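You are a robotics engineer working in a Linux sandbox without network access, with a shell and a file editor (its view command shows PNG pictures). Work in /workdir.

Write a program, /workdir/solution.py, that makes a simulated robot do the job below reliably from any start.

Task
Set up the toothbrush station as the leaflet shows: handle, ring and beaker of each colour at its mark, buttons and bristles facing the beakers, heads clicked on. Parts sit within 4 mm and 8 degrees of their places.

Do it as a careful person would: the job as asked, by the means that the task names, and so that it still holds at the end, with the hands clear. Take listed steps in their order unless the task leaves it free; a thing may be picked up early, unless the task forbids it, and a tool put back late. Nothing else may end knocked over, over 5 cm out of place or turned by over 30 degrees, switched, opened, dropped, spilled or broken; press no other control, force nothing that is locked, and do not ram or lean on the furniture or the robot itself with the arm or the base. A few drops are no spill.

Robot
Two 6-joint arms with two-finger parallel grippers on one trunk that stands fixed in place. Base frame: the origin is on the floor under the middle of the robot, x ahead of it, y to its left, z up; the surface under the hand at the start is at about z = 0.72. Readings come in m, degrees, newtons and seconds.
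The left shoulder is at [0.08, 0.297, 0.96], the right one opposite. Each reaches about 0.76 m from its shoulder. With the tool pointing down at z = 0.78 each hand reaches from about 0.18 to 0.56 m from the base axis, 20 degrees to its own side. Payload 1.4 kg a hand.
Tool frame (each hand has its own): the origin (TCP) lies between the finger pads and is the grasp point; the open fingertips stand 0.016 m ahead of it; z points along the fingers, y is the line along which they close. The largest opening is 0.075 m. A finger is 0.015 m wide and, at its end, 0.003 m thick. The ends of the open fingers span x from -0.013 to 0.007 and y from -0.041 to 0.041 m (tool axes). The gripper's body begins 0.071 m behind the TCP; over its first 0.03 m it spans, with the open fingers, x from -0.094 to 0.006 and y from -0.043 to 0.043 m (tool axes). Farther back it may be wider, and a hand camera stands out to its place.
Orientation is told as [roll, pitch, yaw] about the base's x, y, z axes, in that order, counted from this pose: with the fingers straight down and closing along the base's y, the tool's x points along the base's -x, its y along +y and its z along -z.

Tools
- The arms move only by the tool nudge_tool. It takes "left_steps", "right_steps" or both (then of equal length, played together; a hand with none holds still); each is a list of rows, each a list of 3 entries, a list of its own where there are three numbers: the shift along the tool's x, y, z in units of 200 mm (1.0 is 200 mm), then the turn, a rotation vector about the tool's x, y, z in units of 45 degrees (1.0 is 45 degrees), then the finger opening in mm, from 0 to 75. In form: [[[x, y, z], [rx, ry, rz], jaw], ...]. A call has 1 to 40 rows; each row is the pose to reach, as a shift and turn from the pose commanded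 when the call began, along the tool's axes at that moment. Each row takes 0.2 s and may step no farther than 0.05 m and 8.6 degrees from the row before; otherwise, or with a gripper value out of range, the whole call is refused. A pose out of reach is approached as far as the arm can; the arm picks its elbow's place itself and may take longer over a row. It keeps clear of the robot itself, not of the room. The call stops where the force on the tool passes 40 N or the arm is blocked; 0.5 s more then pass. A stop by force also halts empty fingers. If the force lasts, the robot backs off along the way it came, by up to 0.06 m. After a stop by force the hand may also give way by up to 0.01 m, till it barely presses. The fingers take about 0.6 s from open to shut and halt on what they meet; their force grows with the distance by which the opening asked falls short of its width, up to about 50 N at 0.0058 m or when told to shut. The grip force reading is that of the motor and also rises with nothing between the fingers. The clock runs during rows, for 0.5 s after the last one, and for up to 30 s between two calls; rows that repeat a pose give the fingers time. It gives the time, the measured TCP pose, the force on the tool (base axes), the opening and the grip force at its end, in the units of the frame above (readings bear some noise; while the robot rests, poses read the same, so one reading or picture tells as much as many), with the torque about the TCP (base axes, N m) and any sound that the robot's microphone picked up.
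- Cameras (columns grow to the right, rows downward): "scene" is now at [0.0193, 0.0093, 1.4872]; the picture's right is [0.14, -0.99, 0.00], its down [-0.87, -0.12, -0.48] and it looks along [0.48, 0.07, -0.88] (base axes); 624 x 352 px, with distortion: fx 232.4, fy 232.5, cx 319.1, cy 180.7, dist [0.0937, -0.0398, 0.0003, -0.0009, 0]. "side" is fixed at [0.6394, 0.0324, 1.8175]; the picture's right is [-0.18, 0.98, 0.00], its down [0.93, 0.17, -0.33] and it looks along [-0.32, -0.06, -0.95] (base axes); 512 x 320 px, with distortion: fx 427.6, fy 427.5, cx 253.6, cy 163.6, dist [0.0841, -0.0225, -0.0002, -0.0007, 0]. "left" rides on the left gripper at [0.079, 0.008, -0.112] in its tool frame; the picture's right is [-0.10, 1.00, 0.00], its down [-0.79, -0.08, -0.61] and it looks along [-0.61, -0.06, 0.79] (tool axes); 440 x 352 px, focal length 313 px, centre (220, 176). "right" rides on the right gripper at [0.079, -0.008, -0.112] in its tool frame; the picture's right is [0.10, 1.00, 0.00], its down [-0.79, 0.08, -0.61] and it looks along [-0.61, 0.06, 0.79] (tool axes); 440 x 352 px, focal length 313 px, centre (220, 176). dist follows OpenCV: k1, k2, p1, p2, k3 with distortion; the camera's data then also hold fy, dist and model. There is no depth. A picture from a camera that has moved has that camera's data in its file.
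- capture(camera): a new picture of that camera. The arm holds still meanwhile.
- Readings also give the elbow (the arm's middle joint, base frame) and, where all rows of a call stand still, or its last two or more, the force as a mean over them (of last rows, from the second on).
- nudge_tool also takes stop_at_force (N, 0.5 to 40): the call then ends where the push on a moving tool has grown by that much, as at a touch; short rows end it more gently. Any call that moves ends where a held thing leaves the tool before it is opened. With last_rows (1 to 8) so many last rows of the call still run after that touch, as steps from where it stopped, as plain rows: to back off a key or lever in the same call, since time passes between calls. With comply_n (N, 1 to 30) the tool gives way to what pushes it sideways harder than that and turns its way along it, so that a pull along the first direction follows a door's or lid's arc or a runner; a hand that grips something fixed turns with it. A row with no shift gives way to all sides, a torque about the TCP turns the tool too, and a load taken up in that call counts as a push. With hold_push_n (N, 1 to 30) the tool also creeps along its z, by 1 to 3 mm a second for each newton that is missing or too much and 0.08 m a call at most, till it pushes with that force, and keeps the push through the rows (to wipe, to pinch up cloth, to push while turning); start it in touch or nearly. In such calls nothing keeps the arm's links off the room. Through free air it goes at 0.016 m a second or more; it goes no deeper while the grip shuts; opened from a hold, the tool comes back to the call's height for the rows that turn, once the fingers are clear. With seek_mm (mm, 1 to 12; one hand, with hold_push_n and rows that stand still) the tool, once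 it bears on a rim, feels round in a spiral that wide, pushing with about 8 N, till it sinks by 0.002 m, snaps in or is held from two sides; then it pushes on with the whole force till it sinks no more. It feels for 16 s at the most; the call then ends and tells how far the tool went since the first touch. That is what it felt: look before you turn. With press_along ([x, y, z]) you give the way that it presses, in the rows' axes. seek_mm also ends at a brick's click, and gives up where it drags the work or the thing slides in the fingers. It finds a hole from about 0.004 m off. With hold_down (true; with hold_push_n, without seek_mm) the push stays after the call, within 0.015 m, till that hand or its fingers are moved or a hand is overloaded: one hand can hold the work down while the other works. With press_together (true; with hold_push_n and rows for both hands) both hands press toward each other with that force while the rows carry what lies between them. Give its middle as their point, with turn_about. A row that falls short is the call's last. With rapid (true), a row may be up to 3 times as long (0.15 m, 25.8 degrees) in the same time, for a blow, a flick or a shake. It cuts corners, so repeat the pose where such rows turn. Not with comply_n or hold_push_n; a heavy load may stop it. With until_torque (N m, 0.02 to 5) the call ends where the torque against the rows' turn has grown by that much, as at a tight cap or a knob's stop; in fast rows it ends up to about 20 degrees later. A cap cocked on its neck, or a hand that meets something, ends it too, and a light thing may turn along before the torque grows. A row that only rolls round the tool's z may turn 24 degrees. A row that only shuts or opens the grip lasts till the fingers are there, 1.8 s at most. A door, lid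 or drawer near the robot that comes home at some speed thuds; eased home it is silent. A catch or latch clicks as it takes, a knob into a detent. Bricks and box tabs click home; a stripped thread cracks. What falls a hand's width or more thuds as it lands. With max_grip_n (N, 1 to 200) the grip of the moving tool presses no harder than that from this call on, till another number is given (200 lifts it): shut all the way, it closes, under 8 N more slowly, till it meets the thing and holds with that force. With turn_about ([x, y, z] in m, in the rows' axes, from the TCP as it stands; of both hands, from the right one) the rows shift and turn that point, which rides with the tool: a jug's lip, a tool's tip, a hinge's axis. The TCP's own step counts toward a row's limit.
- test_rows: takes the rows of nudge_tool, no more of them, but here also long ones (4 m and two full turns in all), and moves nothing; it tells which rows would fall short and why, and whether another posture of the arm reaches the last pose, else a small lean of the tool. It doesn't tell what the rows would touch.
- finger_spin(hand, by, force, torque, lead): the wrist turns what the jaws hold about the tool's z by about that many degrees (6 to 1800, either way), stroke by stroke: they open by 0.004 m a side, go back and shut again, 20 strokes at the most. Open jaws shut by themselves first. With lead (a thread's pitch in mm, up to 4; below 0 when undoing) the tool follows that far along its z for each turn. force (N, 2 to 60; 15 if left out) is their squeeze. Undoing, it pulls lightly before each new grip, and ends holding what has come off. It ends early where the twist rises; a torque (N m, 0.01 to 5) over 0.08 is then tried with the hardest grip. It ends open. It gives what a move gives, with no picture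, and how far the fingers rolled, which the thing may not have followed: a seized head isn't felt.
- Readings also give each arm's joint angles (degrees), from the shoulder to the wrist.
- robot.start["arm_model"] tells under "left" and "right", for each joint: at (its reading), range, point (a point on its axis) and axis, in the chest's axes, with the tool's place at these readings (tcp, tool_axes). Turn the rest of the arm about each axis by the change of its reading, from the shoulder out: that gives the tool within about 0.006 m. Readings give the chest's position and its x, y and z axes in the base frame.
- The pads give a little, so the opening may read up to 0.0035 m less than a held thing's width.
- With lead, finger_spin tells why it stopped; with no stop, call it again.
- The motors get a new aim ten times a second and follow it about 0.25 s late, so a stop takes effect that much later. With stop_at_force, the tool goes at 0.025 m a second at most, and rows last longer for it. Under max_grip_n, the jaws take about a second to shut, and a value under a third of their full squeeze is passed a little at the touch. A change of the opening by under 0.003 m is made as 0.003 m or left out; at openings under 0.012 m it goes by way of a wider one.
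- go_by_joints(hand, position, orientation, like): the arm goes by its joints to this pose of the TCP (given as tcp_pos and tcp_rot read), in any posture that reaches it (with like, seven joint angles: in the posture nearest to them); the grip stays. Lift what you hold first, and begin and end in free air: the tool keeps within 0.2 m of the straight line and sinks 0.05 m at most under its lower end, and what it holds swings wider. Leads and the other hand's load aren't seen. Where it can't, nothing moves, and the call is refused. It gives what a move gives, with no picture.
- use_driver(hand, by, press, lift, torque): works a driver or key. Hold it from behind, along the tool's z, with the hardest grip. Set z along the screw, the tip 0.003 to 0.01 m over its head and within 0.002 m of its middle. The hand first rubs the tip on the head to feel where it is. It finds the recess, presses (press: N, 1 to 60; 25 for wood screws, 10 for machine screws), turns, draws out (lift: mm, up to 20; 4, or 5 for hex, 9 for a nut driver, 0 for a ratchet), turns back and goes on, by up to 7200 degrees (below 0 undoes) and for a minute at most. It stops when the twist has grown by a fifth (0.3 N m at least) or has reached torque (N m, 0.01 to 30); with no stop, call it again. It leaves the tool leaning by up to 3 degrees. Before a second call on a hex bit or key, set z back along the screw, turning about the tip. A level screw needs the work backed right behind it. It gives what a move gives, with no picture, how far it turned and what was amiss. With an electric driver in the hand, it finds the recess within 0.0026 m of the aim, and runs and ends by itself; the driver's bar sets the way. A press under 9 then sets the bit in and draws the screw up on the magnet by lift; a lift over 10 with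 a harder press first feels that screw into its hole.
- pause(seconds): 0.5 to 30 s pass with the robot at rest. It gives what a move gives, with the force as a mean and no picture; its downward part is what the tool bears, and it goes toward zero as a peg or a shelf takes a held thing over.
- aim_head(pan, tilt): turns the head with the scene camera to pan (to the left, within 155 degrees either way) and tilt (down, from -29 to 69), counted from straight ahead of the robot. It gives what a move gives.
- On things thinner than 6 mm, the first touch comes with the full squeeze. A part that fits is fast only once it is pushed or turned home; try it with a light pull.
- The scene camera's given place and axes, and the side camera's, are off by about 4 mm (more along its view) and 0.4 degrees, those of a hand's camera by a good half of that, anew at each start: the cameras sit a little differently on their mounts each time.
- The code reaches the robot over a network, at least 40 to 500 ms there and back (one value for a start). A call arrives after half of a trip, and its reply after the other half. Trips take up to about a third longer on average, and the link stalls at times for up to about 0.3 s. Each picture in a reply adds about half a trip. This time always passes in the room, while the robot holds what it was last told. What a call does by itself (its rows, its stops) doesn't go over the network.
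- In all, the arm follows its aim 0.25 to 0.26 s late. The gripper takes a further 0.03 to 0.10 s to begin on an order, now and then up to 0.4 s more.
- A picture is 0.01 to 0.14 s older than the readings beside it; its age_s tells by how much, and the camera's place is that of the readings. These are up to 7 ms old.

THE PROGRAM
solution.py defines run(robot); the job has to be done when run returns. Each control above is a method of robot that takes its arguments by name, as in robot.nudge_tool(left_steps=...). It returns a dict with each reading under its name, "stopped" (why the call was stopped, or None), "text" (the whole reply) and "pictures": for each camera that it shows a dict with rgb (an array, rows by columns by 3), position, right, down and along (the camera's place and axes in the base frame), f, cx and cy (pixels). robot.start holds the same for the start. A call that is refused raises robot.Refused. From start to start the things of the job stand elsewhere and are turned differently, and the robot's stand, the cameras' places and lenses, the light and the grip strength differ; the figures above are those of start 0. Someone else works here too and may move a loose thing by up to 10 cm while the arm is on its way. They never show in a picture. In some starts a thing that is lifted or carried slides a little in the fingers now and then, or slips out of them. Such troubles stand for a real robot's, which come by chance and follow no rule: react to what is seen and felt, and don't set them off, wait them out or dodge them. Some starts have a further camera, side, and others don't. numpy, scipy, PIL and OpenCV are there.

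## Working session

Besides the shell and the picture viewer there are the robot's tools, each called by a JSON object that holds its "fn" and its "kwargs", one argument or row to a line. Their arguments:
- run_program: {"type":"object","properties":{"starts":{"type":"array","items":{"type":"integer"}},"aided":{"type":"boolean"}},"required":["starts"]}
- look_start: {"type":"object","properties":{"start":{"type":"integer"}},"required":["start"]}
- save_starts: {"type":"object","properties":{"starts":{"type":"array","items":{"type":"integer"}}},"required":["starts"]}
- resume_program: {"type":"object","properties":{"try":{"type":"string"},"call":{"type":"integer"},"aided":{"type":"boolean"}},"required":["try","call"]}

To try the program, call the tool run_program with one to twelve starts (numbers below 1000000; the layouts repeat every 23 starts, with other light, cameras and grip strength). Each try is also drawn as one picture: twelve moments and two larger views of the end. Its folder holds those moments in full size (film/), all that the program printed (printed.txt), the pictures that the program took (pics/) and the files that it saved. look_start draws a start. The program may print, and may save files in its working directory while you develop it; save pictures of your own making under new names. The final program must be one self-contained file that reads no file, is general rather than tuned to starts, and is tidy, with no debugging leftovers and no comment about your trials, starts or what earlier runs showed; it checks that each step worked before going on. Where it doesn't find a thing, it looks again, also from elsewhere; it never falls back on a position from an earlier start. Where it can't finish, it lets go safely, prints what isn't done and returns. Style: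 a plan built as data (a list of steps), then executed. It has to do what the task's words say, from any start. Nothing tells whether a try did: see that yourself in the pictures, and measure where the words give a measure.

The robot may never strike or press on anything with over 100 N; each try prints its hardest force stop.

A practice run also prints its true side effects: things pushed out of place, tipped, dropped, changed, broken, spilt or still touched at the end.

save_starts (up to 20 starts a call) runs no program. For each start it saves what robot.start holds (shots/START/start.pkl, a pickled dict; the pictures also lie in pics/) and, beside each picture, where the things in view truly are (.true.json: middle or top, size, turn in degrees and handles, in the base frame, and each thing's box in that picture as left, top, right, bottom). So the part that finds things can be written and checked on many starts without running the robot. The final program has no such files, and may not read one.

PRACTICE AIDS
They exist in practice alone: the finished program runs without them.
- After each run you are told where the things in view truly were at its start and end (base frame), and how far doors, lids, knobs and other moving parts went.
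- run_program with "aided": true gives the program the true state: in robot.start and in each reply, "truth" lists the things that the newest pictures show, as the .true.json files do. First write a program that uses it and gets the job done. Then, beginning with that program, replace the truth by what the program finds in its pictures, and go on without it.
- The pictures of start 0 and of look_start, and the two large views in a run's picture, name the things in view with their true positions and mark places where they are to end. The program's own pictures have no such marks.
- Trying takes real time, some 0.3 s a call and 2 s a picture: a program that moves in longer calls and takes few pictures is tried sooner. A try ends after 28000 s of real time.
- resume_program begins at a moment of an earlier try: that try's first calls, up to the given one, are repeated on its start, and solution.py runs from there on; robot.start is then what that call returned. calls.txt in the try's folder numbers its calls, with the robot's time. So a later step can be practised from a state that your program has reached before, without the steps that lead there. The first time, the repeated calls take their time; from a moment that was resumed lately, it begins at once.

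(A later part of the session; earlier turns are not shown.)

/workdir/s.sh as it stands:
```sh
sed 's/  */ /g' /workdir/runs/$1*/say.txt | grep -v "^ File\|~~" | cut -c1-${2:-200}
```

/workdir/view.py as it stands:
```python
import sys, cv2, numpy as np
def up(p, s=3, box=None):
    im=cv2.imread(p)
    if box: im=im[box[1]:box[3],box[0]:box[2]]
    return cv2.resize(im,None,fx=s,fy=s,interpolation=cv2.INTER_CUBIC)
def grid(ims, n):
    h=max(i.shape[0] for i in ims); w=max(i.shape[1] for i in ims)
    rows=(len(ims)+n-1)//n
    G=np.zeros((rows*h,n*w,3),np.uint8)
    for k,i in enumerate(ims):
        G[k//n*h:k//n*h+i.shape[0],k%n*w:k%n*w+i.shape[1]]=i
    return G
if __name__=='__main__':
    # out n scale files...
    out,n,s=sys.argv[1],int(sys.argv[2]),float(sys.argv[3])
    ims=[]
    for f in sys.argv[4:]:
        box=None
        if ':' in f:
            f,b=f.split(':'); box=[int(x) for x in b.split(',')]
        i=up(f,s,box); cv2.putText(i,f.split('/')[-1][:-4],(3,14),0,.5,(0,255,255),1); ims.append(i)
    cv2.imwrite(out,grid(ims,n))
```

```bash
cd /workdir; sh s.sh 021_start0 150 | grep -v "vantage" | sed -E 's/(blue|pink|green|yellow) (handle)/\1H/g' | sed -n '136,330p' | grep -v "^ #.*[LR]: [a-zA-Z; 0-9./]*$" | cut -c1-130
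```

```text
== set in the pink ring 0 379s
 grasp 2.4 20 0.0 90.0
 miss [-1.2 -0.2 0.1] width 17.9 18.90849999981893
 above [ 1.5 -0.3 27.3] rot [-0.3 -0. 90.2]
 peck [0. 0.] -> [ 0.2 1.1 17. ] [-0.3 0.4 -0.4]
 down [0.8 2.6 7.5] [-0.6 -0.3 2.8]
 push 2 [0.4 3.8 7.3] [ 0.5 -1. 90.2] [-0.1 0.5 4. ]
 push 4 [0.3 2.5 7. ] [ 0.5 -0.8 90.2] [-1.9 -0.2 5.5]
 push 6 [0.4 2. 6.2] [ 0.5 -0.7 90.1] [-2.3 1.2 8.1]
 eased [-0.5 0.7 5.4] [ 0.4 -1. -0.2]
! set in the pink ring the pink ring does not go home #198
== set in the pink ring 1 435s
 above [-0.3 0.2 29. ] rot [-0.1 0.1 90.3]
 peck [0. 0.] -> [-0.6 1.2 16.8] [ 0.9 -0.2 0.7]
 down [0.4 1.2 0.2] [ 5.6 -3.6 0.6]
 push 2 [-0. 0.9 -0.5] [ 0. -0. 90.2] [-4.1 2.2 2.3]
 eased [0.6 1.4 0.5] [ 5.7 -3.5 0.5]
 left [ 0.1 1.3 -1.4] rot [ 0.3 -0.3 90.1]
== set in the green ring 0 463s
 grasp 2.4 20 70.0 10.0
 miss [-0.2 0.3 -0.2] width 17.8 18.90849999981893
 above [ 0.5 -0.2 27.7] rot [ 0.3 -0. 10.2]
 peck [0. 0.] -> [-0.2 0.2 16.1] [-1.3 -0.4 0.2]
 down [ 0.5 0.6 -0.1] [ 1.1 -0.9 0.4]
 push 2 [-0. 0.6 -0.5] [-0.1 0. 10.1] [-0.3 -0.2 2.3]
 eased [-0.2 0.7 -0.1] [ 0.4 -0.6 0.1]
 left [ 0.3 0.7 -0.5] rot [ 0.3 0.1 10. ]
== set in the yellow ring 0 515s
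 grasp 2.4 36 140.0 -50.0
 miss [-0.8 -2.1 -0.9] width 17.0 18.90849999981893
 above [-0.1 0.2 28.7] rot [ 0. -0.1 -50. ]
 peck [0. 0.] -> [ 0.4 0.8 16.6] [ 0.5 -1.4 0.3]
 down [0.4 0.4 1.2] [-1.2 2.2 -0.3]
 push 2 [0.2 0.4 0.7] [ 0.2 0.1 -50.1] [-1.5 1. 1.1]
 eased [0.1 0.9 1.3] [ 1.3 -1.9 1.3]
 left [ 0.1 0.8 -1.1] rot [ 0.3 0.1 -50. ]
== set in the blue head 0 566s
 grasp 13 36 90.0 0.0
 miss [-0.4 -0.6 -0.9] width 13.299999999999999 14.20640448295228
 above [-0.3 -0. 20.1] rot [-0. -0.1 -0. ]
 peck [0. 0.] -> [ 0.6 2.9 12.2] [0. 0. 0.7]
 down [ 1.2 6.1 10.9] [ 0.4 -0.8 4.6]
 push 6 [0.3 3.8 3.4] [ 1. -0. 0.1] [1.2 0.2 8. ]
 push 10 [-0.6 2.4 1.7] [0.7 0. 0. ] [ 0.5 -0.2 10.8]
 #289 SOUND ['heard: snap']
 push 13 [-1.1 -1. -3.4] [-0.3 0.4 0.3] [-1.1 -0.4 11.4]
 eased [-0.5 1.5 -1. ] [ 0.9 -0.8 -0.1]
 left [-0.5 -0.2 -1.5] rot [-1.7 0.3 1.1]
== set in the pink head 0 626s
 grasp 13 36 110.0 0.0
 miss [-0.6 -0.8 0.1] width 12.5 14.20640448295228
 above [ 0.3 -1.1 18.9] rot [-0.1 0. -0.2]
 peck [0. 0.] -> [ 1.6 5.9 17.3] [-0.3 0.1 1.8]
 above [ 0.7 0.1 20.3] rot [-0. 0. 0.1]
 peck [0. 0.] -> [ 1.7 6.4 17. ] [ 1.1 -0.1 3.1]
 above [ 0.2 -1.1 19.3] rot [-0.2 -0. 0. ]
 peck [ 0. -1.] -> [ 0.7 -1.1 9.6] [-0.9 1.3 1.4]
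 down [ 0.3 -0.3 -0.7] [ 0.1 0.3 -0.3]
 push 6 [-2.3 -5.3 -8. ] [-1.1 0.6 -0.2] [ 0.4 -0.6 3.5]
 push 10 [-2.1 -5.9 -8.5] [-1.2 0.6 -0.1] [ 0.1 -0.5 7.3]
 push 13 [-2.5 -5.1 -9.1] [-1.4 0.8 -0. ] [ 0.2 -0.8 11.3]
 push 16 [-3.3 -5.2 -9.6] [-1.3 0.9 0. ] [-0.6 -0.4 13.1]
 push 19 [ -3.3 -6.2 -10.3] [-1.4 0.8 0.1] [-1.2 0.6 16.5]
 push 22 [ -3.8 -6.6 -10.7] [-1.3 1. -0. ] [-0.3 0.4 18.5]
 eased [-0.7 -0.7 -0.7] [ 1.5 -0.1 -1.1]
! set in the pink head the pink head does not go home #330
== set in the pink head 1 714s
 above [ 0. -0.7 19.3] rot [-0.1 0.1 -0. ]
 peck [0. 0.] -> [-0.5 0.4 8.1] [ 0.6 -0.7 0.9]
 down [-1. 0.8 0.1] [-0.4 0.4 0. ]
 push 6 [-3.2 -3. -6.4] [-0.8 0.6 0.2] [-2. 1.1 3.7]
 push 10 [-2.5 -2.9 -7.2] [-0.7 0.3 0. ] [ 0.5 -1.4 7.4]
 push 13 [-2.8 -3.4 -7.8] [-0.8 0.5 0.1] [ 0.7 0. 10.6]
 push 16 [-4.6 -3. -8.7] [-0.7 0.8 0.2] [-0.6 -0.3 12.3]
 push 19 [-5.2 -2.2 -9.5] [-0.6 1.1 0.4] [ 0. 1.2 15.3]
 push 22 [ -4.6 -1.7 -11. ] [-0.6 1.1 0.5] [-0.8 1.3 17.4]
 eased [-1. 0.1 -0.5] [-0.6 0.9 -0.6]
! set in the pink head the pink head does not go home #350
== set in the pink head 2 761s
 above [-0.3 -0.4 19.7] rot [-0. -0.1 -0. ]
 peck [0. 0.] -> [0.8 0.4 7.8] [ 5.2 -3.4 -1.2]
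 down [ 0.3 0.2 -0.5] [-0.7 0.3 0. ]
 push 6 [-2.1 -4.2 -7.1] [-0.8 0.3 0.3] [-0.8 1.4 4.6]
 push 10 [-2. -4.3 -8.1] [-1.1 0.5 0.2] [-0.6 1. 7.1]
 push 13 [-2.7 -4.3 -8.6] [-1. 0.6 0. ] [-1.2 0.7 9.6]
 push 16 [-3.7 -4.9 -9.1] [-1.3 0.9 0.2] [-1.2 0.3 13.5]
 push 19 [ -4.3 -4.9 -10.1] [-1.5 1.1 0. ] [-1. 1.1 15.7]
 push 22 [ -5. -4.4 -10.6] [-1.2 1.1 0.3] [ 0.7 0.3 18.2]
 eased [ 0.2 -0.9 -2.8] [ 1.1 -0.3 -0.1]
! set in the pink head the pink head does not go home #370
== set in the pink head 3 808s
 above [-0.1 1.3 19.6] rot [ 0.1 0.2 -0. ]
 peck [0. 0.] -> [-0.4 -0.7 7.7] [-1.3 0.6 -0.6]
 down [-0.5 -0.1 -0.6] [-0.1 0.5 -0.5]
 push 6 [-1.9 -4.5 -6.9] [-0.8 0.4 -0. ] [ 0. -0.4 4.4]
 push 10 [-2.4 -4.7 -7.7] [-1.1 0.3 -0. ] [-0.7 -0.1 6.8]
 push 13 [-2.5 -4.6 -8.2] [-1.1 0.6 -0.1] [ 0.3 0.6 11. ]
 push 16 [-3.2 -5.4 -9. ] [-1.1 0.7 0.1] [ 0.5 0.5 13. ]
 push 19 [-4.1 -4.9 -9.7] [-1. 0.8 0.1] [-1. 0.4 14.9]
 push 22 [ -4.4 -3.8 -10.5] [-1. 1.1 0.2] [-1.1 1.1 18.3]
 eased [-0.8 -0.9 -1.3] [-0.6 1.5 -0.1]
! set in the pink head the pink head does not go home #390
== set in the pink head 4 855s
 above [ 0.2 0. 19.1] rot [ 0. -0. 0.]
 peck [0. 0.] -> [-0.2 -0.1 8.1] [-0.4 1.2 -0.6]
 down [0. 0.4 0.2] [-1.1 0.3 -0.3]
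 push 6 [-1.7 -3.5 -6.9] [-0.8 0.3 -0.3] [-0.6 -0.4 5. ]
 push 10 [-1.9 -3.6 -7.6] [-1. 0.4 0. ] [ 0.3 -0.7 7.7]
 push 13 [-2.1 -4. -8.2] [-0.8 0.5 -0.1] [-0.5 0.6 10. ]
 push 16 [-3. -3.7 -9.4] [-1. 0.7 0. ] [ 0.1 -1.2 12.7]
 push 19 [-3.4 -4. -9.7] [-1. 0.8 0.1] [-0.3 0.8 15.9]
 push 22 [ -3.6 -3.9 -10.3] [-1.1 1. 0.4] [-0.9 -0.6 18.5]
 eased [-1. -1.1 -4. ] [ 1.2 -1.4 -0.7]
! set in the pink head the pink head does not go home #409
== set in the green head 0 916s
 grasp 13 36 80.0 0.0
 miss [-0.3 -0.1 -0.3] width 13.0 14.20640448295228
 above [-0.2 -0.4 19.4] rot [-0.1 0. 0.2]
 peck [0. 0.] -> [ 1.3 2.9 13. ] [ 1. -0.6 1.7]
 down [ 3.7 4.8 11.8] [-0.4 0.7 2.7]
 push 6 [0.2 2.2 4.4] [ 1. -0.2 0.1] [-0.7 -0.5 6.9]
 push 10 [-0.1 0.8 2.3] [ 0.5 0.1 -0.1] [ 0.1 -0.4 10.9]
 #436 SOUND ['heard: snap']
 push 13 [-1.5 -1.8 -2.9] [-0.2 0.3 -0.1] [ 0. 0.3 12.2]
```

```bash
cd /workdir; sh s.sh 021_start0 190 | sed -E 's/(blue|pink|green|yellow) (handle)/\1H/g' | awk '/set in the pink head 0/,/pink head 2/' | grep "^ #\|vantage"; sh s.sh 021_start0 150 | grep -v "vantage" | sed -E 's/(blue|pink|green|yellow) (handle)/\1H/g' | sed -n '331,520p' | grep -v "^ #.*[LR]: [a-zA-Z; 0-9./]*$" | cut -c1-130
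```

```text
 #295 v95 L: pink head n101 0.92 x2 d0.6
 #298 v96 L: pink head n126 0.71 x9 d1.9
 #302 v97 L: pink head n102 0.80 x3 d0.9
 vantage 88.0 260.0 12.0 0.0
 #304 v98 R: blueH n27 1.00 x0 d0.4; pinkH n30 0.83 x1 d0.3; greenH n26 0.62 x1/n25 0.84 x3 d0.5
 #306 v99 L: base n104 1.00 x1 d0.9; blueH n86 0.99 x1 d0.3; pinkH n91 0.91 x0 d0.1; greenH n86 0.95 x8 d0.7; pink head n100 0.78 x0 d0.1
 #309 v100 L: blueH n70 0.83 x1 d0.8; pinkH n67 0.91 x0 d0.2; greenH n42 0.81 x1 d0.3; pink head n99 0.80 x0 d0.1
 #311 v101 R: blueH n27 1.00 x0 d0.3; pinkH n29 0.90 x0 d0.1; greenH n27 0.56 x0/n25 0.88 x2 d0.8
 #315 v102 R: base n101 1.00 x1 d0.5; blueH n27 1.00 x1 d0.4; pinkH n29 0.93 x1 d0.3; greenH n26 0.88 x1 d0.6
 #319 v103 R: base n101 1.00 x1 d0.4; blueH n27 1.00 x1 d0.4; pinkH n29 0.93 x1 d0.4; greenH n24 0.79 x0 d0.5; pink head n10 0.29 x0/n23 0.80 x18 d18.6
 vantage 88.0 260.0 12.0 0.0
 #332 v104 R: blueH n27 1.00 x0 d0.3; pinkH n30 0.90 x0 d0.1; greenH n25 0.88 x0 d0.2; pink head MISS n21 0.60 x0/n39 0.68 x10 d13.4
 #334 v105 L: blueH n74 0.93 x2 d1.1; pinkH n76 0.88 x1 d0.4; greenH n63 0.62 x2/n60 0.93 x7 d0.9; pink head n130 0.67 x6/n88 0.54 x21 d18.2
 #337 v106 L: blueH n34 0.97 x1 d0.8; pinkH n36 0.78 x1 d0.3; greenH n21 0.62 x0/n23 0.65 x0 d0.2; pink head n115 0.70 x0 d0.4
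 #339 v107 R: base n103 0.95 x0 d0.2; blueH n27 1.00 x1 d0.5; pinkH n31 0.87 x1 d0.3; greenH n27 0.67 x3/n26 0.77 x5 d0.7; pink head MISS n23 0.59 x0/n32 0.69 x3 d6.6
 eased [-0.2 -0.4 0. ] [-0.2 -0.2 0.2]
 left [-0.3 -0.4 0.4] rot [-0.7 0.2 0.7]
== set in the yellow head 0 978s
 grasp 13 36 90.0 0.0
 miss [ 0. -0.8 -0.4] width 13.100000000000001 14.20640448295228
 above [ 0.3 0.6 22.4] rot [0.3 0.1 0.1]
 peck [0. 0.] -> [ 3.3 5. 17.6] [ 0.6 -0.9 1.9]
 above [ 0.6 0.6 20.7] rot [-0. -0.2 -0.1]
 peck [0. 0.] -> [ 3.3 6.1 17.8] [ 0. -0.7 2.3]
 above [ 0.6 -1. 18.9] rot [-0. 0.1 -0.3]
 peck [ 0. -1.] -> [ 2.9 5.1 17.8] [-1. 1.1 0.8]
 above [ 0.7 0.3 20.2] rot [-0.1 -0. 0.1]
 peck [1.2 0. ] -> [ 5.3 6. 17.8] [0.2 0.2 2. ]
 above [-1.6 -0.1 19.3] rot [ 0.1 0.1 -0.1]
 peck [-1.2 0. ] -> [ 0.2 2.2 12.2] [-2.5 3.4 0.4]
 down [ 2.9 5.1 11.5] [-1.6 2.3 2.1]
 push 6 [-1.4 1.5 3. ] [ 0.7 -0.1 0. ] [-1.1 0.5 6.3]
 push 10 [-1.9 0.2 0.9] [0.2 0.2 0. ] [-0.5 2.1 9.3]
 #478 SOUND ['heard: snap']
 push 13 [-1.3 -1.6 -3.9] [-0.2 0.4 -0. ] [ 3.1 -3.9 11.7]
 eased [-0.9 1.2 -0.9] [ 0.4 0. -0.7]
 left [-1.1 0.4 -1.3] rot [-1.2 0. 0.7]
== set in the mint dispenser 0 1079s
 grasp 97 62 100.0 -10.0
 miss [-0. 0.6 0.1] width 22.2 21.69501999982171
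 above [-0. 1.8 26.1] rot [ 4.9 0.3 -9.6]
 peck [0. 0.] -> [-0. -0.9 18.2] [-0.5 -1.1 0.1]
 down [ 0.4 -0.5 1.4] [-1. -1.6 0.4]
 push 2 [-0. -1.5 0.1] [-0.2 0.1 -9.7] [0.2 0.3 2.2]
 eased [-0.7 -0.3 0.9] [ 0.4 0.5 -1. ]
 left [-0.5 -0.8 0.2] rot [ -0.5 0.6 -10.1]
== set in the orange dispenser 0 1141s
 grasp 97 62 60.0 30.0
 miss [-0.8 -0.1 0.3] width 21.0 21.69501999982171
 above [ 0.4 0.6 27.5] rot [ 4.8 -1.7 29.6]
 peck [0. 0.] -> [-0.5 0.2 15.8] [-0.6 0.1 -0.9]
 down [-0.3 1.6 0.4] [-1.7 -0.2 -0.1]
 push 2 [-0. 1.5 -0.1] [ 0.3 0.2 29.2] [-0.6 -0.6 1.9]
 eased [-0.3 1.9 0.5] [ 0.7 1.2 -0.2]
 left [ 0.1 0.4 -0.3] rot [-0.1 0.9 29.3]
== set in the sand timer 0 1204s
 grasp 72 62 60.0 30.0
 miss [-0.4 0.3 -0.8] width 25.0 16.818621880760126
! set in the sand timer the fingers missed the sand timer #543
== set in the sand timer 1 1225s
 found sand timer [ 432.6 -201.2 724.7] -89 err [ 3.6 -0.2 -0.3]
 grasp 72 62 70.0 20.0
 miss [ 0.3 -0.3 0.2] width 24.8 16.818621880760126
! set in the sand timer the fingers missed the sand timer #555
== set in the sand timer 2 1252s
 found sand timer [ 434. -201. 724.7] -86 err [ 4. -0. -0.3]
 grasp 72 62 60.0 30.0
 miss [-0.5 0.7 -0.2] width 24.8 16.818621880760126
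! set in the sand timer the fingers missed the sand timer #566
== set in the sand timer 3 1273s
 found sand timer [ 434.1 -201.2 724.8] -93 err [ 3.1 -0.2 -0.2]
 grasp 72 62 70.0 20.0
 miss [-0.1 0.4 -0.8] width 25.0 16.818621880760126
! set in the sand timer the fingers missed the sand timer #577
== set in the sand timer 4 1293s
 found sand timer [ 434.1 -201. 725.1] -84 err [3.1 0. 0.1]
 grasp 72 62 60.0 30.0
 miss [ 0.7 0. -0.6] width 24.8 16.818621880760126
! set in the sand timer the fingers missed the sand timer #587
== set in the blue beaker 0 1312s
 grasp 58 40 110.0 -20.0
 miss [-0.7 0.3 -0.5] width 50.7 52.495559804824126
 above [-0.9 -0.3 8.6] rot [ -0. -0. -19.9]
 peck [0. 0.] -> [-0.8 0.4 -0.4] [ 0.7 0.6 -0.3]
 down [-0.9 0.3 -0.4] [ 0.6 -1. 0.2]
 push 2 [-0.1 -0. -0.8] [ 0. 0.2 -19.9] [-0.3 -0.9 1. ]
 eased [0.2 0.3 0.2] [0. 0.8 0.4]
 left [ 1.4 0. -0.5] rot [ 0.2 -0. -19.4]
== set in the pink beaker 0 1366s
 grasp 58 40 140.0 0.0
 miss [-0.6 0.3 -1. ] width 52.6 52.495559804824126
 above [ 0.2 -0. 8.8] rot [0.2 0.1 0.1]
 peck [0. 0.] -> [-1.2 1.1 0.2] [ 0. -0.8 1.5]
 down [-1.3 1.1 0.3] [-0.9 -1.8 0. ]
 push 2 [-1.4 0.1 -0.1] [ 0.2 0.3 -0.1] [-0.1 -0.2 2. ]
 eased [-1.3 1.2 0.6] [0.6 0.4 0.2]
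 left [-1.4 1.3 0.1] rot [ 0.2 -0.1 0.2]
== set in the green beaker 0 1422s
 grasp 58 40 30.0 90.0
 miss [-0.2 1. 0.3] width 51.4 52.495559804824126
 above [ 0.6 -0.1 9.4] rot [-0.1 0.1 90.3]
 peck [0. 0.] -> [-1.4 1.1 0.2] [0.5 0.4 1. ]
 down [-1.4 1.2 0.3] [ 0. -0.4 0.9]
 push 2 [-0.5 1. -0. ] [ 0.4 -0.1 90.3] [0.8 1.5 1.9]
 eased [-1.4 1. 0.2] [-0.9 -0.9 0.1]
 left [-1. 0.7 0.7] rot [-0.5 0.7 90.8]
== set in the yellow beaker 0 1476s
 grasp 58 40 10.0 120.0
 miss [-0.9 0.8 -0.2] width 51.5 52.495559804824126
 above [ 0.2 -0.1 9.5] rot [ -0.4 0.2 118.1]
 peck [0. 0.] -> [-1.5 1.5 -0.1] [-2.2 -0.6 3.4]
 down [-1.2 1.7 0.1] [-1.4 0.4 0.3]
 push 2 [-1. 1.1 -0.2] [ 0.4 -0.1 118.2] [0.1 0.8 1.8]
 eased [-1.3 1.3 0.1] [-0.9 0.6 0.1]
 left [-0.9 1. 1.1] rot [ -0.1 0.1 117.6]
== clear the hands 0 1531s
real 2301s cpu 67s
```

```bash
cd /workdir; rm -f v/a.png; python3 dev.py 021_start0 3 2 100 103 105 106 103:pink\ head:90:70 94
```

```text
(no output)
```

View /workdir/v/a.png

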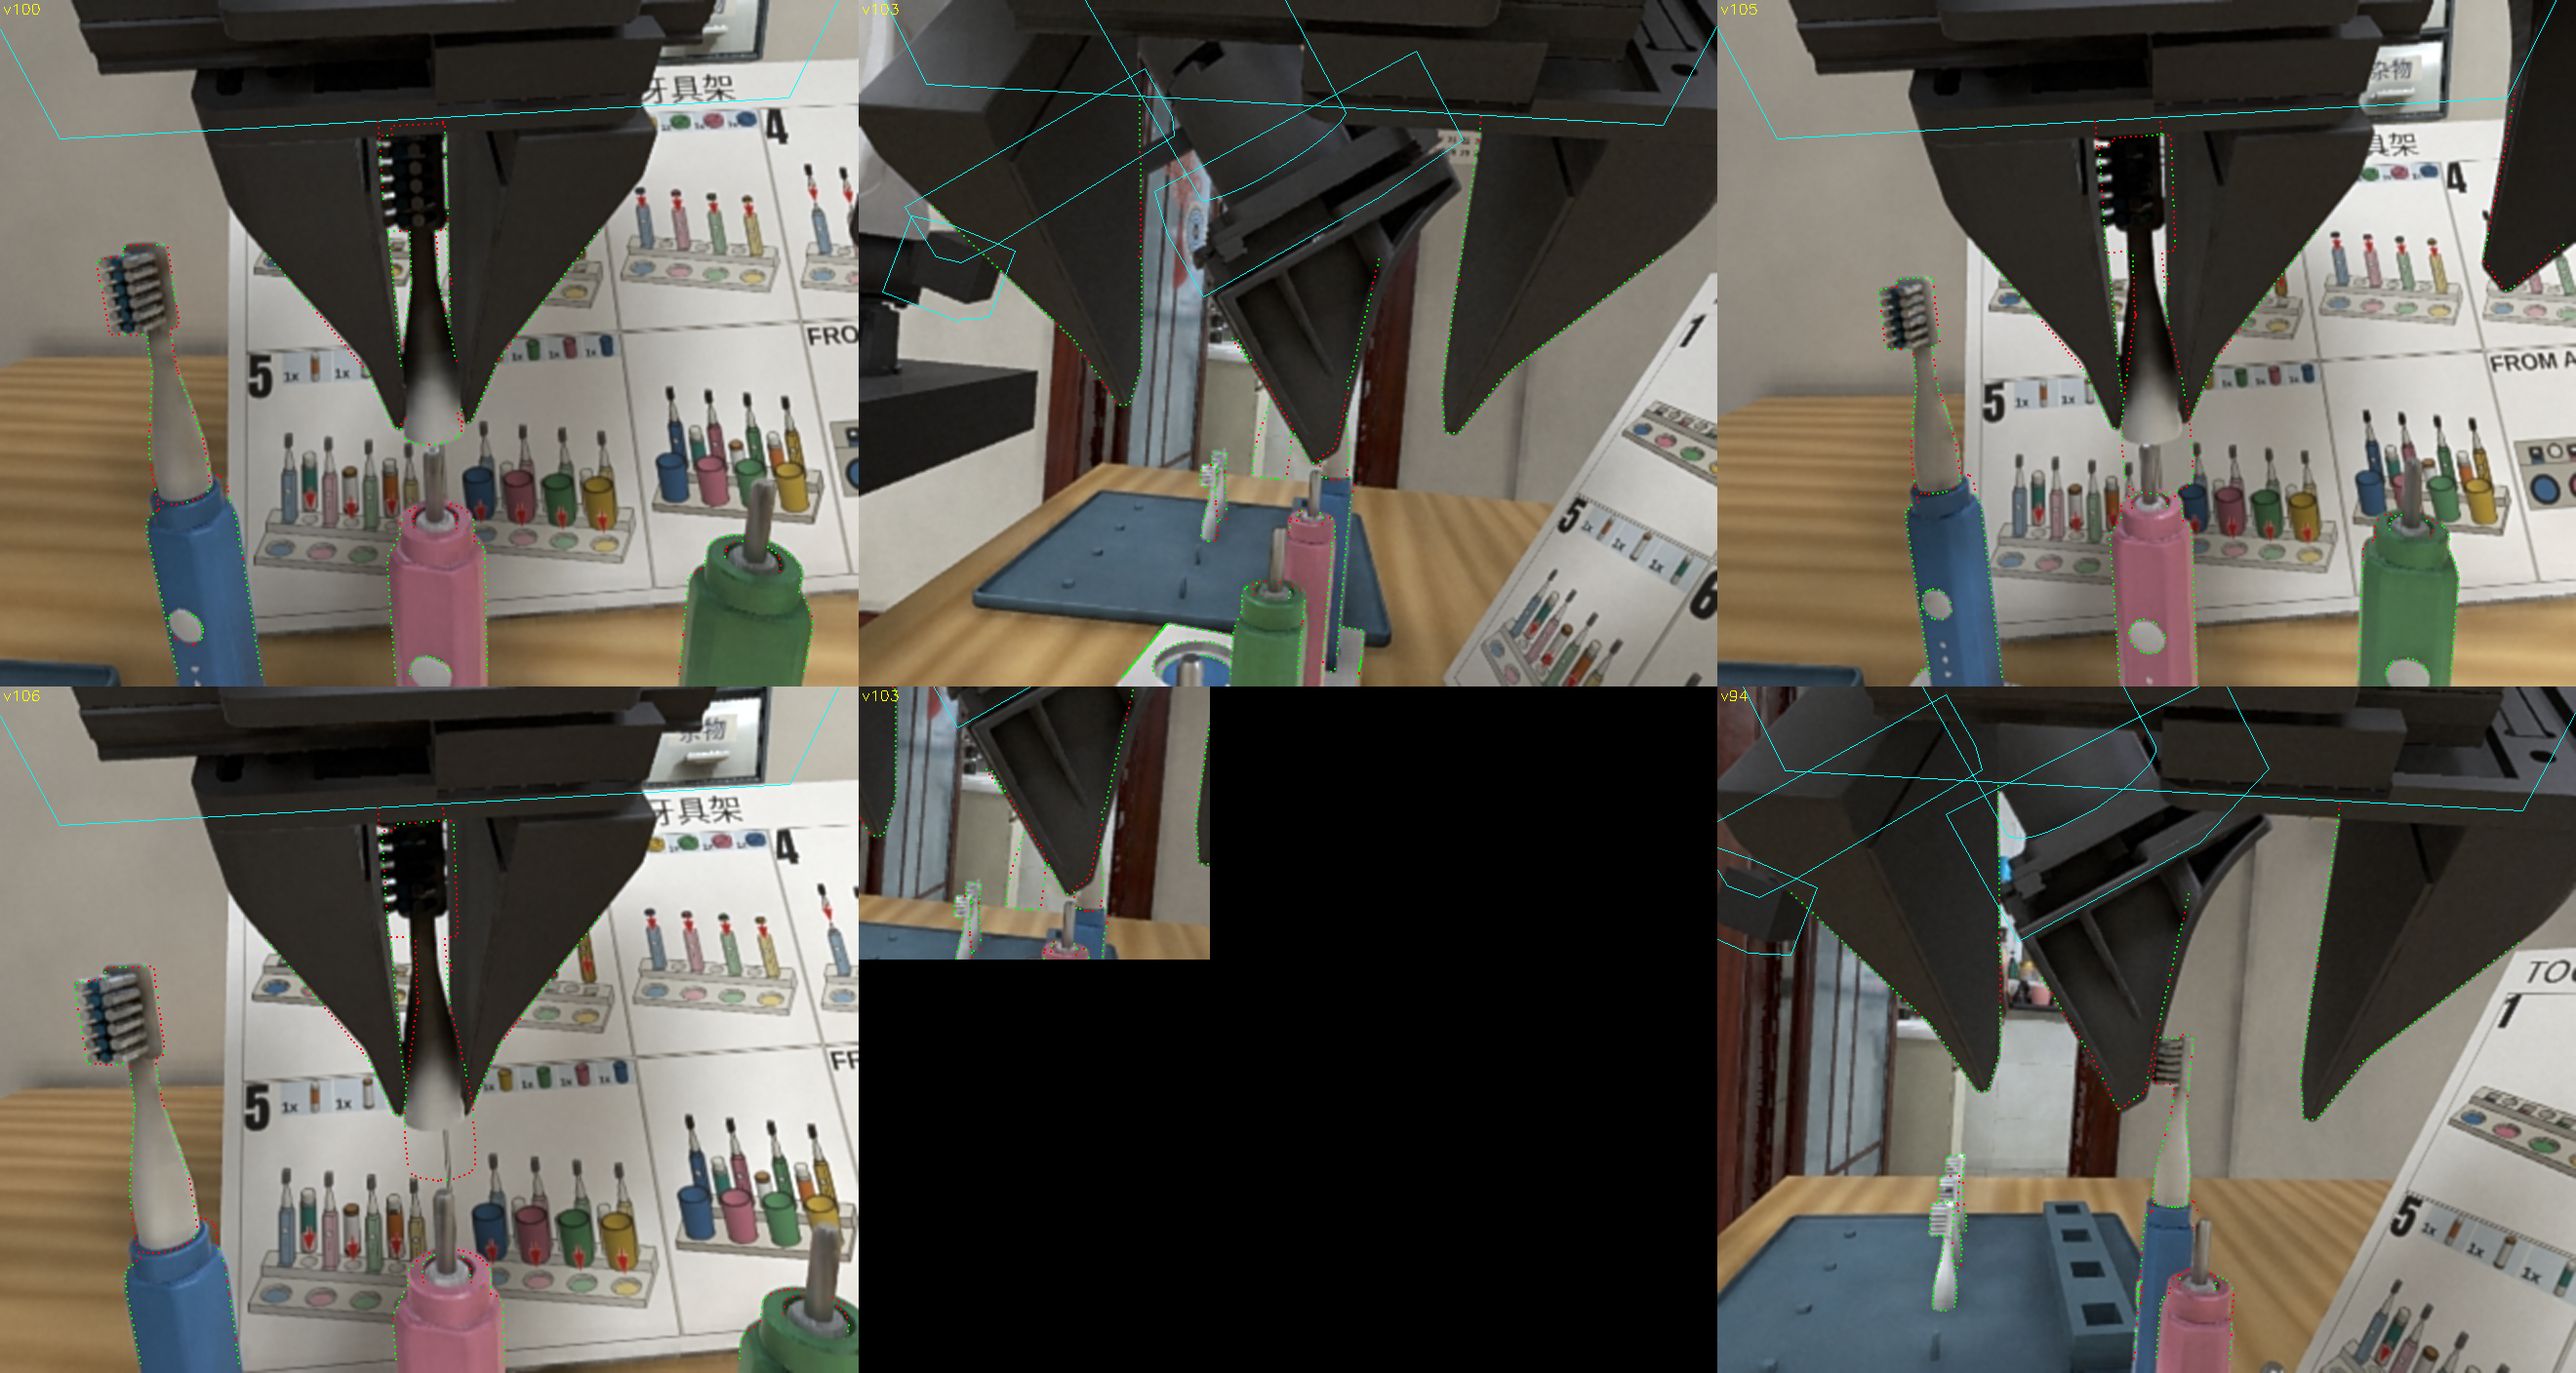

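```bash
cd /workdir; sh s.sh 021_start3 170 | grep -v "vantage\|finger\|found" | sed -E 's/(blue|pink|green|yellow) (handle)/\1H/g' | sed -n '1,60p' | cut -c1-150; sh s.sh 021_start3 170 | grep "^!" | cut -c1-100 | uniq | head -30
```

```text
== find the base 0 0s
overview True [530.6 55.3 720. ] 60 err [-1.4 10.3 0. ]
 #6 v1 L: base n856 0.82 x3 d18.7
 #8 v2 L: base n744 0.85 x1 d1.4
 #11 v3 R: base n748 0.89 x1 d7.6
 #13 v4 R: base n760 0.86 x0 d1.4
== find the parts 0 30s
 #16 v5 L: base MISS n184 0.40 x20/n179 0.40 x8 d23.2
 #19 v6 R: base n315 0.85 x1 d4.1
 #21 v7 R: orange dispenser n23 0.91 x0 d1.3; sand timer n23 0.61 x0/n23 0.65 x0 d1.1; blue beaker MISS n37 0.46 x1/n38 0.50 x0 d1.8; pink beaker n66 
 #23 v8 R: base n156 0.76 x4 d3.1; orange dispenser n63 0.97 x1 d0.2; sand timer n37 0.94 x1 d0.6; blue beaker n90 0.99 x1 d1.5; pink beaker n28 1.00 
 #25 v9 R: mint dispenser n47 0.91 x0 d0.6; sand timer n21 0.71 x1 d0.7; blue beaker MISS n64 0.53 x1/n63 0.54 x2 d4.6; pink beaker n78 0.99 x1 d0.5
== turn the base to the front 0 51s
 base grip left 44.0 48 53 [539.8 50.1] -80.00977956772999
 #28 v10 L: base MISS n777 0.07 x1/n703 0.14 x25 d33.7
! turn the base to the front the base is no longer where it was #28
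== turn the base to the front 1 55s
overview True [622.7 69.6 720. ] 61 err [-4.3 7.6 0. ]
 #33 v12 L: base n671 0.83 x2 d10.1
 #35 v13 L: base n770 0.90 x1 d1.3
 #38 v14 R: base n640 0.85 x0 d0.7
 #40 v15 R: base n634 0.84 x0 d0.3
! turn the base to the front there is no clear grip on the base #41
== turn the base to the front 2 82s
! turn the base to the front there is no clear grip on the base #41
== turn the base to the front 3 82s
! turn the base to the front there is no clear grip on the base #41
== turn the base to the front 4 82s
! turn the base to the front there is no clear grip on the base #41
== set in the blueH 0 82s
! set in the blueH there is no clear grasp of the blueH #41
== set in the blueH 1 82s
! set in the blueH there is no clear grasp of the blueH #41
== set in the blueH 2 82s
! set in the blueH there is no clear grasp of the blueH #41
== set in the blueH 3 82s
! set in the blueH there is no clear grasp of the blueH #41
== set in the blueH 4 82s
! set in the blueH there is no clear grasp of the blueH #41
== set in the pinkH 0 82s
! set in the pinkH there is no clear grasp of the pinkH #41
== set in the pinkH 1 82s
! set in the pinkH there is no clear grasp of the pinkH #41
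== set in the pinkH 2 82s
! set in the pinkH there is no clear grasp of the pinkH #41
== set in the pinkH 3 82s
! set in the pinkH there is no clear grasp of the pinkH #41
== set in the pinkH 4 82s
! set in the pinkH there is no clear grasp of the pinkH #41
== set in the greenH 0 82s
! set in the greenH there is no clear grasp of the greenH #41
== set in the greenH 1 82s
! set in the greenH there is no clear grasp of the greenH #41
== set in the greenH 2 82s
! set in the greenH there is no clear grasp of the greenH #41
== set in the greenH 3 82s
! set in the greenH there is no clear grasp of the greenH #41
== set in the greenH 4 82s
! set in the greenH there is no clear grasp of the greenH #41
== set in the yellowH 0 82s
! turn the base to the front the base is no longer where it was #28
! turn the base to the front there is no clear grip on the base #41
! set in the blue handle there is no clear grasp of the blue handle #41
! set in the pink handle there is no clear grasp of the pink handle #41
! set in the green handle there is no clear grasp of the green handle #41
! set in the yellow handle there is no clear grasp of the yellow handle #41
! set in the blue ring the fingers missed the blue ring #50
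! set in the blue ring the blue ring slipped out of the fingers #60
! set in the blue ring the left hand fell short of its goal #61
! set in the blue ring the blue ring does not go home #97
! set in the pink ring the other hand finds no place to watch from #125
! set in the yellow ring the yellow ring does not go home #183
! set in the yellow ring the yellow ring does not go home #199
! set in the pink head the other hand finds no place to watch from #252
! set in the mint dispenser the base is no longer where it was #324
! set in the mint dispenser there is no clear grip on the base #333
! set in the sand timer the fingers missed the sand timer #409
! set in the sand timer the fingers missed the sand timer #421
! set in the sand timer the fingers missed the sand timer #432
! set in the sand timer the fingers missed the sand timer #443
! set in the sand timer the fingers missed the sand timer #454
! set in the pink beaker the right hand fell short of its goal #492
! set in the pink beaker the right hand fell short of its goal #495
! set in the pink beaker the right hand fell short of its goal #498
! set in the pink beaker the right hand fell short of its goal #501
! set in the pink beaker the right hand fell short of its goal #504
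! set in the green beaker there is no clear grasp of the green beaker #508
! set in the yellow beaker there is no clear grasp of the yellow beaker #508
```

```bash
cd /workdir; for r in 7 13; do echo START $r; sh s.sh 021_start$r 170 | grep -v "vantage\|finger\|found" | sed -E 's/(blue|pink|green|yellow) (handle)/\1H/g' | awk '/turn the base/,/blueH 0/' | cut -c1-150; done; sh s.sh 021_start13 170 | grep "^!\|STOPPED\|SOUND\|^==" | cut -c1-110 | awk '!/[1-4] [0-9]*s$/' | sed 's/#[0-9]*$//' | uniq | head -60
```

```text
START 7
== turn the base to the front 0 48s
 base grip left 44.0 37 59 [520.5 8.6] -160.16658181138985
 #26 v9 L: base n851 0.99 x1 d2.1
 width 44.0
 carried [516.8 12.1 727.8] -160.41776828848617 1.0564194290550957
 set [513.1 12.8 720.2] -159.92993716947083 0.5478690204219678
 #38 v10 L: base n813 0.87 x0 d1.3
 base grip right 44.0 23 23 [510. 10.] -95.0
 #41 v11 R: base n820 1.00 x3 d4.0
 width 44.0
 carried [511.7 9.8 730.5] -95.21001405623284 0.3894448294590194
 set [508.2 8.8 720.6] -95.04847414435005 0.14646495941568802
 #53 v12 R: base n786 0.89 x0 d1.0
== set in the blueH 0 138s
START 13
== turn the base to the front 0 50s
 base grip right 24 8 8 [530. 10.] -104.99999999999999
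 #24 v8 R: base n854 0.93 x1 d1.1
 width 23.8
 carried [539.9 0.7 720.4] -102.57855543425337 1.8522989699455625
 set [532.3 5.7 720.9] -102.11548268896723 1.433482777966326
 #35 v9 R: base n746 0.91 x0 d1.6
== set in the blueH 0 83s
== find the base 0 0s
== find the parts 0 34s
== turn the base to the front 0 50s
== set in the blue handle 0 83s
== set in the pink handle 0 211s
== set in the green handle 0 278s
== set in the yellow handle 0 338s
== set in the blue ring 0 404s
== set in the pink ring 0 466s
== set in the green ring 0 524s
== set in the yellow ring 0 585s
! set in the yellow ring the yellow ring does not go home 
== set in the blue head 0 726s
 #327 STOPPED stopped in row 11 (left hand): the arm was blocked; the commanded pose is now the measured one
! set in the blue head the blue head does not go home 
 #345 STOPPED stopped in row 11 (left hand): the arm was blocked; the commanded pose is now the measured one
! set in the blue head the blue head does not go home 
 #362 STOPPED stopped in row 11 (left hand): the arm was blocked; the commanded pose is now the measured one
! set in the blue head the blue head does not go home 
 #380 STOPPED stopped in row 11 (left hand): the arm was blocked; the commanded pose is now the measured one
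! set in the blue head the blue head does not go home 
 #397 STOPPED stopped in row 11 (left hand): the arm was blocked; the commanded pose is now the measured one
! set in the blue head the blue head does not go home 
== set in the pink head 0 978s
 #427 SOUND ['heard: snap']
== set in the green head 0 1048s
 #455 STOPPED stopped in row 13 (left hand): the arm was blocked; the commanded pose is now the measured one
! set in the green head the green head does not go home 
 #471 STOPPED stopped in row 12 (left hand): the arm was blocked; the commanded pose is now the measured one
! set in the green head the green head does not go home 
 #487 STOPPED stopped in row 12 (left hand): the arm was blocked; the commanded pose is now the measured one
! set in the green head the green head does not go home 
! set in the green head the green head does not go in 
! set in the green head the green handle is no longer where it was 
== set in the yellow head 0 1309s
 #542 SOUND ['heard: thud, thud, thud, thud']
! set in the yellow head the left hand fell short of its goal 
 #543 STOPPED stopped in row 3 (left hand): the force on the tool passed its limit at 44 N (the readings are f
! set in the yellow head the left hand fell short of its goal 
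 #545 STOPPED stopped in row 2 (left hand): the force on the tool passed its limit at 47 N (the readings are f
! set in the yellow head the left hand fell short of its goal 
== set in the mint dispenser 0 1351s
! set in the mint dispenser the left hand fell short of its goal 
== set in the orange dispenser 0 1397s
! set in the orange dispenser the left hand fell short of its goal 
== set in the sand timer 0 1442s
! set in the sand timer the sand timer is no longer where it was 
! set in the sand timer the fingers missed the sand timer 
! set in the sand timer the sand timer is no longer where it was 
! set in the sand timer the fingers missed the sand timer 
! set in the sand timer the sand timer is no longer where it was 
== set in the blue beaker 0 1537s
! set in the blue beaker the left hand fell short of its goal 
== set in the pink beaker 0 1583s
! set in the pink beaker the left hand fell short of its goal 
== set in the green beaker 0 1629s
! set in the green beaker the left hand fell short of its goal 
== set in the yellow beaker 0 1672s
! set in the yellow beaker the left hand fell short of its goal 
== clear the hands 0 1721s
```

```bash
cd /workdir; sh s.sh 021_start13 190 | sed -E 's/(blue|pink|green|yellow) (handle)/\1H/g' | awk '/set in the blue head 0/,/blue head 2/' | cut -c1-170;  sh s.sh 021_start13 190 | sed -E 's/(blue|pink|green|yellow) (handle)/\1H/g' | awk '/set in the green head 0/,/green head 1/' | cut -c1-170; sh s.sh 021_start13 190 | sed -E 's/(blue|pink|green|yellow) (handle)/\1H/g' | awk '/set in the green head 4/,/yellow head 2/' | cut -c1-170
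```

```text
== set in the blue head 0 726s
 grasp 13 36 90.0 0.0
 #304 v92 L: base n121 0.60 x0/n117 0.52 x15 d29.4; blue head n100 0.85 x0 d0.4
 #307 v93 L: blue head n133 0.94 x3 d1.0
 miss [-0.6 0.1 0.1] width 13.299999999999999 14.20640448295228
 #311 v94 L: blue head n102 0.68 x3/n98 0.64 x2 d5.6
 vantage 72.0 260.0 12.0 0.0
 #313 v95 R: blueH n50 0.70 x2 d1.4; pinkH n27 0.78 x0 d0.1
 #315 v96 L: blueH n88 0.92 x1 d0.9; pinkH n95 0.86 x0 d0.1; greenH n51 0.84 x0 d0.2; blue head MISS n114 0.55 x0/n111 0.59 x7 d8.0
 #318 v97 L: blueH n62 0.89 x2 d0.8; pinkH n81 0.83 x1 d0.4; blue head MISS n113 0.59 x0/n98 0.67 x5 d6.8
 #320 v98 R: blueH n42 0.81 x1 d0.2; pinkH n27 0.81 x0 d0.1; blue head n12 0.42 x0/n20 0.80 x8 d11.4
 above [-0.3 -0.4 19.5] rot [-0.1 -0.1 0.1]
 peck [0. 0.] -> [-0.6 0.5 9. ] [-0.8 0.6 -0.8]
 down [0. 6.3 7.5] [ 0.8 -1. 2.7]
 push 6 [0.5 3.7 6. ] [ 1. -0.1 0.2] [0. 0.8 6.4]
 push 10 [0.1 3.9 4.6] [ 1. -0.1 0.1] [ 0. 0.6 10.9]
 push 13 [0.8 2.4 3.3] [ 0.6 -0.3 -0.1] [-0.4 0.4 13.2]
 #327 STOPPED stopped in row 11 (left hand): the arm was blocked; the commanded pose is now the measured one
 push 16 [ 0.8 12.5 10.3] [ 3.1 -0.6 0.4] [ 0.3 -0.2 0.2]
 eased [ -1.9 -10.2 3.7] [0. 0.1 0. ]
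! set in the blue head the blue head does not go home #329
== set in the blue head 1 798s
 vantage 64.0 300.0 20.0 0.0
 #331 v99 R: blueH n53 0.96 x1 d0.9; pinkH n35 0.74 x0 d0.3; blue head MISS n19 0.00 x0/n25 0.60 x29 d20.5
 #333 v100 L: base n219 1.00 x1 d0.8; blueH n83 0.99 x0 d0.2; pinkH n90 0.88 x0 d0.0; greenH n82 0.91 x1 d0.3; blue head n103 0.70 x1/n110 0.57 x16 d19.7
 #336 v101 L: blueH n77 0.90 x2 d0.8; pinkH n84 0.81 x1 d0.5; greenH n23 1.00 x0 d0.0; blue head n106 0.60 x1/n105 0.59 x13 d12.6
 #338 v102 R: blueH n52 0.90 x0 d0.1; pinkH n34 0.85 x0 d0.3; blue head MISS n18 0.00 x0/n26 0.45 x32 d22.4
 above [ 0.6 -0.4 19.7] rot [ 0. -0. -0.2]
 peck [0. 0.] -> [-0.4 0.1 10.1] [1. 0.5 0.6]
 down [0.1 5.6 7.2] [-0.1 0.4 1.7]
 push 6 [0.2 1.3 5.5] [ 1. -0.3 0.1] [-1.9 0.7 7. ]
 push 10 [ 0.5 -0.1 4. ] [ 0.6 -0.1 -0.3] [-0.8 0.7 10.8]
 push 13 [ 0.7 -0.9 2.9] [ 0.8 -0.3 -0. ] [-0.7 0. 13.6]
 #345 STOPPED stopped in row 11 (left hand): the arm was blocked; the commanded pose is now the measured one
 push 16 [1.6 7.8 9.7] [ 2.7 -0.5 0.1] [-0.3 -0.2 -0.6]
 eased [-0.7 0.7 11.8] [0.2 0.1 0.1]
! set in the blue head the blue head does not go home #347
== set in the blue head 2 840s
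== set in the green head 0 1048s
 grasp 13 44 70.0 0.0
 #433 v123 L: base n282 0.83 x1 d0.8; green head n102 0.88 x2 d0.9
 #436 v124 L: base n178 0.72 x1 d0.7; green head n129 0.89 x1 d0.2
 miss [ 0.3 0. -1.6] width 12.9 14.20640448295228
 #440 v125 L: base n252 0.87 x0 d0.4; green head n92 0.68 x7/n95 0.64 x23 d12.3
 vantage 40.0 300.0 12.0 0.0
 #442 v126 R: base n201 0.89 x0 d0.5; blueH n56 0.93 x1 d0.4; pinkH n60 0.97 x1 d0.4; greenH n70 0.93 x0 d0.1; yellowH n58 0.93 x0 d0.2
 #444 v127 L: pinkH n34 0.91 x1 d0.4; greenH n82 0.90 x0 d0.3; yellowH n92 0.84 x0 d0.3; green head n112 0.79 x4 d0.4
 #447 v128 L: pinkH n13 0.77 x1 d0.5; greenH n49 0.86 x0 d0.1; yellowH n93 0.69 x1/n94 0.63 x2 d0.8; green head n112 0.86 x1 d0.2
 #449 v129 R: base n202 0.89 x0 d0.3; blueH n54 0.98 x0 d0.2; pinkH n60 1.00 x0 d0.2; greenH n70 0.93 x0 d0.1; yellowH n57 0.93 x0 d0.1
 above [-0.4 0.2 19.8] rot [-0.2 0.1 0.2]
 peck [0. 0.] -> [ 1. 1.8 12.4] [0.1 0.8 0.7]
 down [ 2.5 4.8 11.6] [-1.5 1.9 1.1]
 push 6 [ 0.4 -1.4 2.7] [ 0.3 -0.1 -0.1] [-1.1 0.4 7.5]
 push 10 [ 0.5 -2.9 0.2] [ 0.2 -0.2 -0.2] [ 1.8 -0.7 11.2]
 #455 STOPPED stopped in row 13 (left hand): the arm was blocked; the commanded pose is now the measured one
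 push 13 [ 0.2 -0.5 3.5] [ 0.9 -0.3 -0.1] [0.4 0.5 0.8]
 eased [0.1 1.2 3.4] [0.4 0. 0.7]
! set in the green head the green head does not go home #457
== set in the green head 1 1114s
== set in the green head 4 1300s
 vantage 48.0 260.0 20.0 -18.0
 #531 v149 R: base n109 0.96 x3 d1.6; blueH n60 0.93 x0 d0.3; pinkH n68 0.96 x1 d0.3; greenH MISS n65 0.37 x1/n65 0.48 x2 d0.8; yellowH n28 0.89 x1 d0.4; green head n
! set in the green head the greenH is no longer where it was #531
== set in the yellow head 0 1309s
overview True [532.6 11.7 720. ] -100 err [2.6 6.7 0. ]
 vantage 32.0 320.0 55.0 0.0
 #538 v151 R: base n660 0.88 x1 d4.9
 vantage -8.0 320.0 45.0 0.0
 + finger n108 0.98 x1 d0.2; finger n107 0.96 x0 d0.1
 #540 v152 R: base n664 0.89 x1 d0.8
 grasp 13 44 60.0 0.0
 #542 SOUND ['heard: thud, thud, thud, thud']
! set in the yellow head the left hand fell short of its goal #542
== set in the yellow head 1 1336s
 grasp 13 44 60.0 0.0
 #543 STOPPED stopped in row 3 (left hand): the force on the tool passed its limit at 44 N (the readings are from after the stop); the commanded pose is now the measured 
! set in the yellow head the left hand fell short of its goal #543
== set in the yellow head 2 1338s
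```

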